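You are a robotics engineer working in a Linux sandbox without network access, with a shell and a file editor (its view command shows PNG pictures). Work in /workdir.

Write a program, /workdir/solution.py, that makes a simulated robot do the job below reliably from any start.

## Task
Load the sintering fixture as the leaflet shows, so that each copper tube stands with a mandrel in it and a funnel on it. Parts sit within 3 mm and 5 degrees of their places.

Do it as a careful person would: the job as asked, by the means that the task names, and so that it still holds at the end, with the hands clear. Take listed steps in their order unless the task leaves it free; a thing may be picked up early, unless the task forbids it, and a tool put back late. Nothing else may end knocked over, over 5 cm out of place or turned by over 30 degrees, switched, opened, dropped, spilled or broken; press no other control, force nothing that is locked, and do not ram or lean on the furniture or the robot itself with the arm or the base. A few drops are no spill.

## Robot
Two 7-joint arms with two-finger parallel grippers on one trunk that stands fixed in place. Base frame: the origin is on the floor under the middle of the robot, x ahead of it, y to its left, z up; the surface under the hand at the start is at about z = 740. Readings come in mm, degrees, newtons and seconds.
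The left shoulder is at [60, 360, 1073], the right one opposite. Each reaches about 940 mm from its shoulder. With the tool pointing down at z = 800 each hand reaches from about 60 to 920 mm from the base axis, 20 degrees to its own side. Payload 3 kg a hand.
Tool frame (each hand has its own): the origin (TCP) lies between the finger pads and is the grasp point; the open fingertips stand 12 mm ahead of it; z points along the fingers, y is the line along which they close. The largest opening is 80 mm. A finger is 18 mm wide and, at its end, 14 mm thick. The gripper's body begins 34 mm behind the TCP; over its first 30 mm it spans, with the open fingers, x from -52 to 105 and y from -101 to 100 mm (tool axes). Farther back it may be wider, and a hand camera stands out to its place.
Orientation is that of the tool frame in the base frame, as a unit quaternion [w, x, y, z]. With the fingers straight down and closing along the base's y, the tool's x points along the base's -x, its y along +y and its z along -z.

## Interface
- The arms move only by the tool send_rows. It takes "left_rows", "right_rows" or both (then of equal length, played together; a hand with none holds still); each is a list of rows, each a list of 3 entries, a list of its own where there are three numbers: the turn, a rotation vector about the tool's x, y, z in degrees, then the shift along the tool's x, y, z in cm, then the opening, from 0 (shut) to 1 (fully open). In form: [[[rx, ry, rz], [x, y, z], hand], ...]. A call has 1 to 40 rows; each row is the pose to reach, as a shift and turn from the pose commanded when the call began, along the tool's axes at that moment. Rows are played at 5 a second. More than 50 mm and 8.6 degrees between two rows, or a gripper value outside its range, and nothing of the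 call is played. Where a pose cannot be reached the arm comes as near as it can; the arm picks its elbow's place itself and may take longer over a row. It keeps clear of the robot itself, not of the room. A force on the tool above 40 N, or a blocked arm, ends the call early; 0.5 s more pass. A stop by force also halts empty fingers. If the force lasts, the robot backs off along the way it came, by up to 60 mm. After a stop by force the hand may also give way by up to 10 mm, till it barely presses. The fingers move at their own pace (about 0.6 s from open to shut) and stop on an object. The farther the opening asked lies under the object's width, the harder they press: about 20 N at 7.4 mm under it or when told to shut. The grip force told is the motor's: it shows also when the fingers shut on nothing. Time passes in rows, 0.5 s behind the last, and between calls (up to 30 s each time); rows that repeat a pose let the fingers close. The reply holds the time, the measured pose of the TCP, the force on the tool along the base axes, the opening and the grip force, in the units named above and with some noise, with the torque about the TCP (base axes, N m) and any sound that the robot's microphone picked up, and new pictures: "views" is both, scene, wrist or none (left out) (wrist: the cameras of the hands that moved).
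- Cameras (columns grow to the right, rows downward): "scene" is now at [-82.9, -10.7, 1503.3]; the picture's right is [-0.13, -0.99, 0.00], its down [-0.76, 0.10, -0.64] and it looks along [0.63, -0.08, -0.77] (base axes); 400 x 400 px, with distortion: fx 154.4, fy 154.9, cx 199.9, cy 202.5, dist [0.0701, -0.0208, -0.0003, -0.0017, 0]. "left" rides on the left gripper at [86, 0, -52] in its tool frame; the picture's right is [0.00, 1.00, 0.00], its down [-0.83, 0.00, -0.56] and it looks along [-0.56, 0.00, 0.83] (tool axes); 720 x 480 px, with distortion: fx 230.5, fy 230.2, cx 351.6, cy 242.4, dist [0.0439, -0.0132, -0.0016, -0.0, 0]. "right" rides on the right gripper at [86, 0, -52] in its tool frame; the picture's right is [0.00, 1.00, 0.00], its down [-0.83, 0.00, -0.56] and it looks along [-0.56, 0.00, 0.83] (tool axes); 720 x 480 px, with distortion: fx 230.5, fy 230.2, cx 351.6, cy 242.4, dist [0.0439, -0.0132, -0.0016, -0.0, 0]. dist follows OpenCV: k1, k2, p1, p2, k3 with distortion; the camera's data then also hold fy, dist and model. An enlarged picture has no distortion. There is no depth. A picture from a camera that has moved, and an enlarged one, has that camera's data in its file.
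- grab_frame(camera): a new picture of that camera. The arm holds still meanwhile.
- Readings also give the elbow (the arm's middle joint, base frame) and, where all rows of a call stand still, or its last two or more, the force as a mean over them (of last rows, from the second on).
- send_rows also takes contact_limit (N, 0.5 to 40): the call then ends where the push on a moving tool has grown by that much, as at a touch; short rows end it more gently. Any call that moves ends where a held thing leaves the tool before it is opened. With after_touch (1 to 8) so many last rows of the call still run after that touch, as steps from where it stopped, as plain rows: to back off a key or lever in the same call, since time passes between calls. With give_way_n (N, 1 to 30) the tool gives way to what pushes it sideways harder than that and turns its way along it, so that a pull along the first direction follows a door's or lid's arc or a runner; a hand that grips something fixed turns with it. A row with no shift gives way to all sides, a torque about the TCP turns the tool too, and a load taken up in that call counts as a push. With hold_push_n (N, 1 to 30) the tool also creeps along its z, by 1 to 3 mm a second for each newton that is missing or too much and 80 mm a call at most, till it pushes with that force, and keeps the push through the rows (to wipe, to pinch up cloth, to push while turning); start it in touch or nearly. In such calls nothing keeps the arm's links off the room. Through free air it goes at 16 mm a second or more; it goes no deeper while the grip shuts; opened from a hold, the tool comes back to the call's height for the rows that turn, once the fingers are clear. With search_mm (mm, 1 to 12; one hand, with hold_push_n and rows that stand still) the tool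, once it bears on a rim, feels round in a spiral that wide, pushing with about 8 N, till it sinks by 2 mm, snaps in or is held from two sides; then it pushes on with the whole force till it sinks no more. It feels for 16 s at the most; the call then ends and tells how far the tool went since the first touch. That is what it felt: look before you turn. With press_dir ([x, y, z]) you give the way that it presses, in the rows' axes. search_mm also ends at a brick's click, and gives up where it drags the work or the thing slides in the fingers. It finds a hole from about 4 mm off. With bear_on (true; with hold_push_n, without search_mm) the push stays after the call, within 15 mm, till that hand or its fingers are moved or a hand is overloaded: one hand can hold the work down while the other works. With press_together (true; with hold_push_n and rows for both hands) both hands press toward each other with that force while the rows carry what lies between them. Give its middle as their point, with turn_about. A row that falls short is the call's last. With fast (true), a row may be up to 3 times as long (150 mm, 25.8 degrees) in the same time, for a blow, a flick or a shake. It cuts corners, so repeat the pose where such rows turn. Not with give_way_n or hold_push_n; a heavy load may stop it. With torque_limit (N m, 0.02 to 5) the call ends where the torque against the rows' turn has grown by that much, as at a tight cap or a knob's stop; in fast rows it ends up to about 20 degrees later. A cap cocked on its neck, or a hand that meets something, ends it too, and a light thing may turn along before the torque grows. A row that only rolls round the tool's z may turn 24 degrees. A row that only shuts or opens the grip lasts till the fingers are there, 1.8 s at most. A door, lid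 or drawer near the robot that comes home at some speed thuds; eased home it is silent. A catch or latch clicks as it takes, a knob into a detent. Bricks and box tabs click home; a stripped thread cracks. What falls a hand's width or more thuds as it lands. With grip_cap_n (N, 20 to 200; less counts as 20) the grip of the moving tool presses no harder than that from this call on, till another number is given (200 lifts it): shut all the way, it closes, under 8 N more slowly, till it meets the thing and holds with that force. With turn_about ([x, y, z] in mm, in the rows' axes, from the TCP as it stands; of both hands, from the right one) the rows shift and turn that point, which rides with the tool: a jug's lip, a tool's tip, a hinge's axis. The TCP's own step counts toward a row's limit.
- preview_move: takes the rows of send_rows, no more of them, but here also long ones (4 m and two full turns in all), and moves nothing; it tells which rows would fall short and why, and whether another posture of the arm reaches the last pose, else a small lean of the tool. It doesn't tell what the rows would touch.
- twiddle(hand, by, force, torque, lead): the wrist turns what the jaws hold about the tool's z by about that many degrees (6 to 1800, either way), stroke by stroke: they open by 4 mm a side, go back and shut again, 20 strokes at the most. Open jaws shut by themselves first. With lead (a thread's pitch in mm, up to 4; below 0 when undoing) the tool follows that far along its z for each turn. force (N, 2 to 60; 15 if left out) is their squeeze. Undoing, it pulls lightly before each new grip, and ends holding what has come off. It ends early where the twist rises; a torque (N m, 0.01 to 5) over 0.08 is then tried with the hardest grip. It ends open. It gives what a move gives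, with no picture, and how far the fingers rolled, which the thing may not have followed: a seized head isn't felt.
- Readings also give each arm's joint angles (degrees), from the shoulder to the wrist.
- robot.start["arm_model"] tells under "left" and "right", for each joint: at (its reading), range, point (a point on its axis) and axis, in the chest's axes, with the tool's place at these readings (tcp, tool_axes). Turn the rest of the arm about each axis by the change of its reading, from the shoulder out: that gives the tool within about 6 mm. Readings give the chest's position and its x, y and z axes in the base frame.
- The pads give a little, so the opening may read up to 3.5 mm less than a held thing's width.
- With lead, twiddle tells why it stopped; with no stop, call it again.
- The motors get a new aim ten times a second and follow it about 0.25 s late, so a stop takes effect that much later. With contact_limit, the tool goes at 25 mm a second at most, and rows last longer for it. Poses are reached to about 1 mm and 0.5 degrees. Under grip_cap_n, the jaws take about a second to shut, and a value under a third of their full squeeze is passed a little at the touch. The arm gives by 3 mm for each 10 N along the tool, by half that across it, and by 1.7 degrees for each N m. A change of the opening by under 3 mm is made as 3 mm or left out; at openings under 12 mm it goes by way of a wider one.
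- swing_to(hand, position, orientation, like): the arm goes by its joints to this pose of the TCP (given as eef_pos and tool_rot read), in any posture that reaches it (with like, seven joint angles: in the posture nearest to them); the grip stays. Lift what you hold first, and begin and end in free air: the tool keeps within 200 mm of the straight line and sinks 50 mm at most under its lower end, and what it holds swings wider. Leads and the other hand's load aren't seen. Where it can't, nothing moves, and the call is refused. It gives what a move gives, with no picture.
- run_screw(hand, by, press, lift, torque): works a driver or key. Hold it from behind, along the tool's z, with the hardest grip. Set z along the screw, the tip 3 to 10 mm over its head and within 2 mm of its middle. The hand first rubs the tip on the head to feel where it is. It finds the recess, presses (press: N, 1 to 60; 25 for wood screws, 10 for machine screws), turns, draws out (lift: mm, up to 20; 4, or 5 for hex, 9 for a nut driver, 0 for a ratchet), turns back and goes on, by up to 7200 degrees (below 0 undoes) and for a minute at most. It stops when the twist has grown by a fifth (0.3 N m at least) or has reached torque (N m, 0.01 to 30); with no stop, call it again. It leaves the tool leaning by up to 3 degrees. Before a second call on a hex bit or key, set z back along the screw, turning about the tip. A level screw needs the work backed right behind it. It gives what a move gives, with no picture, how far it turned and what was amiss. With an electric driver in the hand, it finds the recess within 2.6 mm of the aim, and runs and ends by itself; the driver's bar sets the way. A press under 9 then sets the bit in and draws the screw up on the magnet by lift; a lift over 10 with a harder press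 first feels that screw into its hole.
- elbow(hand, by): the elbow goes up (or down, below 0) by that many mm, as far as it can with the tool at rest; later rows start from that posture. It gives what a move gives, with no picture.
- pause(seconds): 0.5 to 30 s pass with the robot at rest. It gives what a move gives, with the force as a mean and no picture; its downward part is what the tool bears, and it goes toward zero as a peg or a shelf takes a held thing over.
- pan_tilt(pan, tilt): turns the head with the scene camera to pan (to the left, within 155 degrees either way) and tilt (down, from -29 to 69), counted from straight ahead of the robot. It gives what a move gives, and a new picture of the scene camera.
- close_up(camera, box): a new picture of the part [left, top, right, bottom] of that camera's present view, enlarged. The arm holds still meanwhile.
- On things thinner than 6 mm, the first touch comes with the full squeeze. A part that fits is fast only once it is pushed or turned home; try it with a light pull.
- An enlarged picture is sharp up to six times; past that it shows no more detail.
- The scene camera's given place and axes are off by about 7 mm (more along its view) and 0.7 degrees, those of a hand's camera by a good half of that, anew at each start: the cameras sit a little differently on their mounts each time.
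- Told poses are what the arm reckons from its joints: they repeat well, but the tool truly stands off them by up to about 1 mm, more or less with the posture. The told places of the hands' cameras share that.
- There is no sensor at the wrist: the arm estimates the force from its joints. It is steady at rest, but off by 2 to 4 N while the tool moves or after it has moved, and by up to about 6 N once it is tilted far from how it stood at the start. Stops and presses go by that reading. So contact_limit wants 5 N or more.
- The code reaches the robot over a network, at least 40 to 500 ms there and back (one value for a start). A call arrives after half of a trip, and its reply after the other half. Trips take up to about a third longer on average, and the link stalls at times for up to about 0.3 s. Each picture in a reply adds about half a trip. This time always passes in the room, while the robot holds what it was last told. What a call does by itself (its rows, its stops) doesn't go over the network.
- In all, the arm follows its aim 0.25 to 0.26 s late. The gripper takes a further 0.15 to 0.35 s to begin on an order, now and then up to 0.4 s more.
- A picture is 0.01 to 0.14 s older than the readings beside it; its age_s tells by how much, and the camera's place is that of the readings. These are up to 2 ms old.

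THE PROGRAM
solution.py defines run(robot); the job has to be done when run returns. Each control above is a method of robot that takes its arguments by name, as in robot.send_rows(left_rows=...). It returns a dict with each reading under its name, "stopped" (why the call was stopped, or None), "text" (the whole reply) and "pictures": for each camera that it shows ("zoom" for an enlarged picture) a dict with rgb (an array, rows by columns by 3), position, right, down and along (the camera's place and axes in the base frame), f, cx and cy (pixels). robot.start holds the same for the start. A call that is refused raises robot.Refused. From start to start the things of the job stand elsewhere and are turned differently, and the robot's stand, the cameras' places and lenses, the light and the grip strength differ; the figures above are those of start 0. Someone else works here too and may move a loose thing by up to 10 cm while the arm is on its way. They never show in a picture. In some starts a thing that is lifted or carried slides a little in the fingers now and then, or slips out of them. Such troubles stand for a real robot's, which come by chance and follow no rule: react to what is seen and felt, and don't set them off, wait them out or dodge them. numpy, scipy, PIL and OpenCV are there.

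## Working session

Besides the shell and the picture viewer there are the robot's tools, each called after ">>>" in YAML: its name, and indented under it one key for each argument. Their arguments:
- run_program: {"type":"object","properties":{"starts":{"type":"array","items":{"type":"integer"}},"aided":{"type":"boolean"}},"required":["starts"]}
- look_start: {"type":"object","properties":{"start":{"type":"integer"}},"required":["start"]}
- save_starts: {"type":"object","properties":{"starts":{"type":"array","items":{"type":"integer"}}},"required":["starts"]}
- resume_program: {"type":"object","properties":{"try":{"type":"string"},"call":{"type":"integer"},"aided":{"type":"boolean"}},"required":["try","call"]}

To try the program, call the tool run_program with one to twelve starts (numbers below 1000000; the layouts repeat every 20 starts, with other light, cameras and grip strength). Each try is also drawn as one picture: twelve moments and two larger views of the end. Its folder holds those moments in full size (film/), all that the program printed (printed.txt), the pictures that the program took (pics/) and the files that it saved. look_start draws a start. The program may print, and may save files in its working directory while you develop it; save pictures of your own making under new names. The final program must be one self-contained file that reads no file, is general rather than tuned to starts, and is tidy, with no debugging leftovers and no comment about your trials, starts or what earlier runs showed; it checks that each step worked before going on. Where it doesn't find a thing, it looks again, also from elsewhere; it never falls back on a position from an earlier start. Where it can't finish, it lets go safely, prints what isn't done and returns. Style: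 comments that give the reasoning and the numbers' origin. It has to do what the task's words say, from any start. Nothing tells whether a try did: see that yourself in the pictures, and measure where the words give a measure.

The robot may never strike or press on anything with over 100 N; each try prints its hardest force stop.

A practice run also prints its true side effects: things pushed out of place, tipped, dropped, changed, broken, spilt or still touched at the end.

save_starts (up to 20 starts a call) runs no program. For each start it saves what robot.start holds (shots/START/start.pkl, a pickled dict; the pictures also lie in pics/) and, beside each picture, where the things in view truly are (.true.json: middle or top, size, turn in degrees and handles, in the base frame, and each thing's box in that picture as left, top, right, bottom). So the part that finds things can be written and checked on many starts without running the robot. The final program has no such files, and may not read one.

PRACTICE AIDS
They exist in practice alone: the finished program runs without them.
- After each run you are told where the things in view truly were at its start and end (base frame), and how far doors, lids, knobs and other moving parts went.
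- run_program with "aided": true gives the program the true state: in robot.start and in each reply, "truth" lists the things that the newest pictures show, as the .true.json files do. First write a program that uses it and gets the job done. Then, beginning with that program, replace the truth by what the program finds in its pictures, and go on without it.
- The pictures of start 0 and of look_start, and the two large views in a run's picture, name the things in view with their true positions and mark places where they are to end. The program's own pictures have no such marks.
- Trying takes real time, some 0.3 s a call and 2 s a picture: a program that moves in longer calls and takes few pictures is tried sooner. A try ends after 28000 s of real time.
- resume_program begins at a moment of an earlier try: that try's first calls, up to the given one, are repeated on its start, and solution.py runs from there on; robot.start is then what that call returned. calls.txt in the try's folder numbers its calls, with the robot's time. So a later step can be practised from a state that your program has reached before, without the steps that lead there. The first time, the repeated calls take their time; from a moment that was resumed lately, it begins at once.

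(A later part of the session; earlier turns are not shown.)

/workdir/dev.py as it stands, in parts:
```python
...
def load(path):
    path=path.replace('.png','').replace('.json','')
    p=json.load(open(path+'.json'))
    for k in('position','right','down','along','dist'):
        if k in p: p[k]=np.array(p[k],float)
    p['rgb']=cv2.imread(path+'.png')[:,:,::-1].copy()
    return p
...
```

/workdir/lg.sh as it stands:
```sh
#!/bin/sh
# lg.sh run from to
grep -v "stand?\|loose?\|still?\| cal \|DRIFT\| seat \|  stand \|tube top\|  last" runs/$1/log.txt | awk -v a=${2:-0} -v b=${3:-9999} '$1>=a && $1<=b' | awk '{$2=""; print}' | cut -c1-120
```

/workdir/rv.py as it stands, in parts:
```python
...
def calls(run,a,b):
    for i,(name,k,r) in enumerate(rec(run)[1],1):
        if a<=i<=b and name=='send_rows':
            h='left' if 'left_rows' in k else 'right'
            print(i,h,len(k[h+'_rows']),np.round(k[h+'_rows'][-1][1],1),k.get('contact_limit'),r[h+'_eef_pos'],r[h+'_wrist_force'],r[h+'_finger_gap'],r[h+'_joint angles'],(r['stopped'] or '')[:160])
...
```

>>> run_program:
  starts: [44,46,47,61]

```text
start 44: the program ran to its end; ended at 760 s after 354 calls; force stops 0; side effects: none; picture: runs/043_start44/film.png
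truly, at the start (base frame, mm): ceramic post middle [503.0, 283.0, 792.0], turned -119.0 degrees; ceramic post middle [482.0, 244.0, 792.0], turned -119.0 degrees; guide bar middle [455.0, 0.0, 746.0], turned 89.0 degrees; swaged tube middle [688.0, 290.0, 801.0], turned -111.0 degrees; swaged tube middle [672.0, 248.0, 801.0], turned -111.0 degrees; swaged tube middle [656.0, 207.0, 801.0], turned -111.0 degrees; steel mandrel middle [662.0, -237.0, 813.0], turned -69.0 degrees; steel mandrel middle [678.0, -278.0, 813.0], turned -69.0 degrees; steel mandrel middle [694.0, -319.0, 813.0], turned -69.0 degrees; powder funnel middle [527.0, 35.0, 765.0], turned -83.0 degrees; powder funnel middle [748.0, -153.0, 765.0], turned -112.0 degrees; powder funnel middle [556.0, -309.0, 765.0], turned 60.0 degrees; mandrel stand middle [678.0, -278.0, 755.0], turned -69.0 degrees; post stand middle [493.0, 264.0, 755.0], turned -119.0 degrees; tube stand middle [672.0, 248.0, 755.0], turned -111.0 degrees
truly, at the end (base frame, mm): ceramic post middle [660.0, -95.0, 791.0], turned -74.0 degrees; ceramic post middle [660.0, 95.0, 791.0], turned -134.0 degrees; guide bar middle [660.0, 0.0, 819.0], turned 90.0 degrees; swaged tube middle [660.0, -48.0, 803.0], turned -170.0 degrees; swaged tube middle [660.0, 48.0, 803.0], turned -155.0 degrees; swaged tube middle [660.0, 0.0, 803.0], turned -126.0 degrees; steel mandrel middle [661.0, 0.0, 823.0], turned -51.0 degrees; steel mandrel middle [659.0, -49.0, 823.0], turned -21.0 degrees; steel mandrel middle [660.0, 47.0, 823.0], turned -7.0 degrees; powder funnel middle [660.0, 0.0, 850.0], turned -68.0 degrees; powder funnel middle [660.0, -48.0, 850.0], turned 46.0 degrees; powder funnel middle [661.0, 47.0, 850.0],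 turned -90.0 degrees; post stand middle [493.0, 264.0, 755.0], turned -119.0 degrees
The fixture is loaded.

start 46: the program ran to its end; ended at 887 s after 400 calls; force stops 0; side effects: none; picture: runs/043_start46/film.png
truly, at the start (base frame, mm): ceramic post middle [463.0, 169.0, 792.0], turned -86.0 degrees; ceramic post middle [466.0, 125.0, 792.0], turned -86.0 degrees; guide bar middle [498.0, -24.0, 746.0], turned 36.0 degrees; swaged tube middle [728.0, 242.0, 801.0], turned -86.0 degrees; swaged tube middle [731.0, 198.0, 801.0], turned -86.0 degrees; swaged tube middle [734.0, 155.0, 801.0], turned -86.0 degrees; steel mandrel middle [703.0, -318.0, 813.0], turned -64.0 degrees; steel mandrel middle [722.0, -357.0, 813.0], turned -64.0 degrees; steel mandrel middle [742.0, -397.0, 813.0], turned -64.0 degrees; powder funnel middle [738.0, 40.0, 765.0], turned 111.0 degrees; powder funnel middle [507.0, -149.0, 765.0], turned -18.0 degrees; powder funnel middle [627.0, -315.0, 765.0], turned -177.0 degrees; post stand middle [465.0, 147.0, 755.0], turned -86.0 degrees; tube stand middle [731.0, 198.0, 755.0], turned -86.0 degrees; mandrel stand middle [722.0, -357.0, 755.0], turned -64.0 degrees
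truly, at the end (base frame, mm): ceramic post middle [660.0, -145.0, 791.0], turned -116.0 degrees; ceramic post middle [660.0, 45.0, 791.0], turned -86.0 degrees; guide bar middle [660.0, -50.0, 819.0], turned 90.0 degrees; swaged tube middle [660.0, -50.0, 803.0], turned -103.0 degrees; swaged tube middle [660.0, -2.0, 803.0], turned -72.0 degrees; swaged tube middle [661.0, -98.0, 803.0], turned -87.0 degrees; steel mandrel middle [661.0, -98.0, 824.0], turned -48.0 degrees; steel mandrel middle [661.0, -1.0, 824.0], turned -21.0 degrees; steel mandrel middle [660.0, -50.0, 823.0], turned -35.0 degrees; powder funnel middle [767.0, 91.0, 755.0], turned -44.0 degrees; powder funnel middle [661.0, -2.0, 850.0], turned -30.0 degrees; powder funnel middle [661.0, -99.0, 850.0], turned 138.0 degrees
Not finished: a funnel can't be found. Not put in: 1 x funnel.

start 47: the program ran to its end; ended at 426 s after 246 calls; force stops 0; side effects: sin funnel0 is still touched; picture: runs/043_start47/film.png
truly, at the start (base frame, mm): ceramic post middle [579.0, 334.0, 792.0], turned -74.0 degrees; ceramic post middle [591.0, 292.0, 792.0], turned -74.0 degrees; guide bar middle [576.0, 43.0, 746.0], turned -124.0 degrees; swaged tube middle [711.0, 355.0, 801.0], turned -78.0 degrees; swaged tube middle [720.0, 312.0, 801.0], turned -78.0 degrees; swaged tube middle [729.0, 269.0, 801.0], turned -78.0 degrees; steel mandrel middle [681.0, -141.0, 813.0], turned -78.0 degrees; steel mandrel middle [690.0, -184.0, 813.0], turned -78.0 degrees; steel mandrel middle [699.0, -227.0, 813.0], turned -78.0 degrees; powder funnel middle [495.0, -167.0, 765.0], turned -157.0 degrees; powder funnel middle [702.0, -397.0, 765.0], turned 129.0 degrees; powder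 funnel middle [836.0, -250.0, 765.0], turned 55.0 degrees; mandrel stand middle [690.0, -184.0, 755.0], turned -78.0 degrees; post stand middle [585.0, 313.0, 755.0], turned -74.0 degrees; tube stand middle [720.0, 312.0, 755.0], turned -78.0 degrees; sintering leaflet middle [940.0, 157.0, 873.0], turned -87.0 degrees
truly, at the end (base frame, mm): ceramic post middle [710.0, -45.0, 791.0], turned -43.0 degrees; guide bar middle [710.0, 50.0, 819.0], turned -90.0 degrees; swaged tube middle [710.0, 50.0, 803.0], turned -77.0 degrees; swaged tube middle [710.0, 98.0, 803.0], turned -64.0 degrees; swaged tube middle [710.0, 2.0, 803.0], turned -64.0 degrees; steel mandrel middle [710.0, 2.0, 823.0], turned -64.0 degrees; powder funnel middle [487.0, -156.0, 815.0], turned -162.0 degrees; powder funnel middle [702.0, -397.0, 765.0], turned 129.0 degrees; powder funnel middle [836.0, -250.0, 765.0], turned 55.0 degrees; mandrel stand middle [690.0, -184.0, 755.0], turned -78.0 degrees
Not finished: an arm can't reach a pose. Not put in: 3 x funnel.
Traceback (most recent call last):
  File "solution.py", line 1784, in run
    try: _run(rec)  #DEV
         ~~~~^^^^^
  File "solution.py", line 1761, in run
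    job.withdraw()
    ~~~~~~~~~~~~^^
  File "solution.py", line 1748, in withdraw
    arm.go(arm.stance.level(TABLE + 15), pace=4, touch=self.TOUCH)
    ~~~~~~^^^^^^^^^^^^^^^^^^^^^^^^^^^^^^^^^^^^^^^^^^^^^^^^^^^^^^^^
  File "solution.py", line 875, in go
    raise FellShort("an arm can't reach a pose")
<run_path>.FellShort: an arm can't reach a pose

start 61: the program ran to its end; ended at 504 s after 263 calls; force stops 0; side effects: none; picture: runs/043_start61/film.png
truly, at the start (base frame, mm): ceramic post middle [535.0, 264.0, 792.0], turned -100.0 degrees; ceramic post middle [528.0, 221.0, 792.0], turned -100.0 degrees; guide bar middle [550.0, -40.0, 746.0], turned -142.0 degrees; swaged tube middle [746.0, 355.0, 801.0], turned -107.0 degrees; swaged tube middle [733.0, 313.0, 801.0], turned -107.0 degrees; swaged tube middle [721.0, 271.0, 801.0], turned -107.0 degrees; steel mandrel middle [791.0, -180.0, 813.0], turned -89.0 degrees; steel mandrel middle [791.0, -224.0, 813.0], turned -89.0 degrees; steel mandrel middle [792.0, -268.0, 813.0], turned -89.0 degrees; powder funnel middle [511.0, -199.0, 765.0], turned 125.0 degrees; powder funnel middle [773.0, -379.0, 765.0], turned -161.0 degrees; powder funnel middle [582.0, -190.0, 765.0], turned -128.0 degrees; post stand middle [532.0, 243.0, 755.0], turned -100.0 degrees; mandrel stand middle [791.0, -224.0, 755.0], turned -89.0 degrees; tube stand middle [733.0, 313.0, 755.0], turned -107.0 degrees
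truly, at the end (base frame, mm): ceramic post middle [710.0, -45.0, 791.0], turned -71.0 degrees; ceramic post middle [710.0, 145.0, 791.0], turned -85.0 degrees; guide bar middle [710.0, 50.0, 819.0], turned -90.0 degrees; swaged tube middle [710.0, 2.0, 803.0], turned -165.0 degrees; swaged tube middle [710.0, 50.0, 803.0], turned -150.0 degrees; swaged tube middle [710.0, 98.0, 803.0], turned -106.0 degrees; steel mandrel middle [710.0, 2.0, 823.0], turned -74.0 degrees; steel mandrel middle [711.0, 97.0, 823.0], turned -93.0 degrees; powder funnel middle [539.0, -154.0, 755.0], turned 116.0 degrees; powder funnel middle [773.0, -379.0, 765.0], turned -161.0 degrees; powder funnel middle [582.0, -190.0, 765.0], turned -128.0 degrees
Not finished: an arm can't reach a pose. Not put in: 3 x funnel.
```

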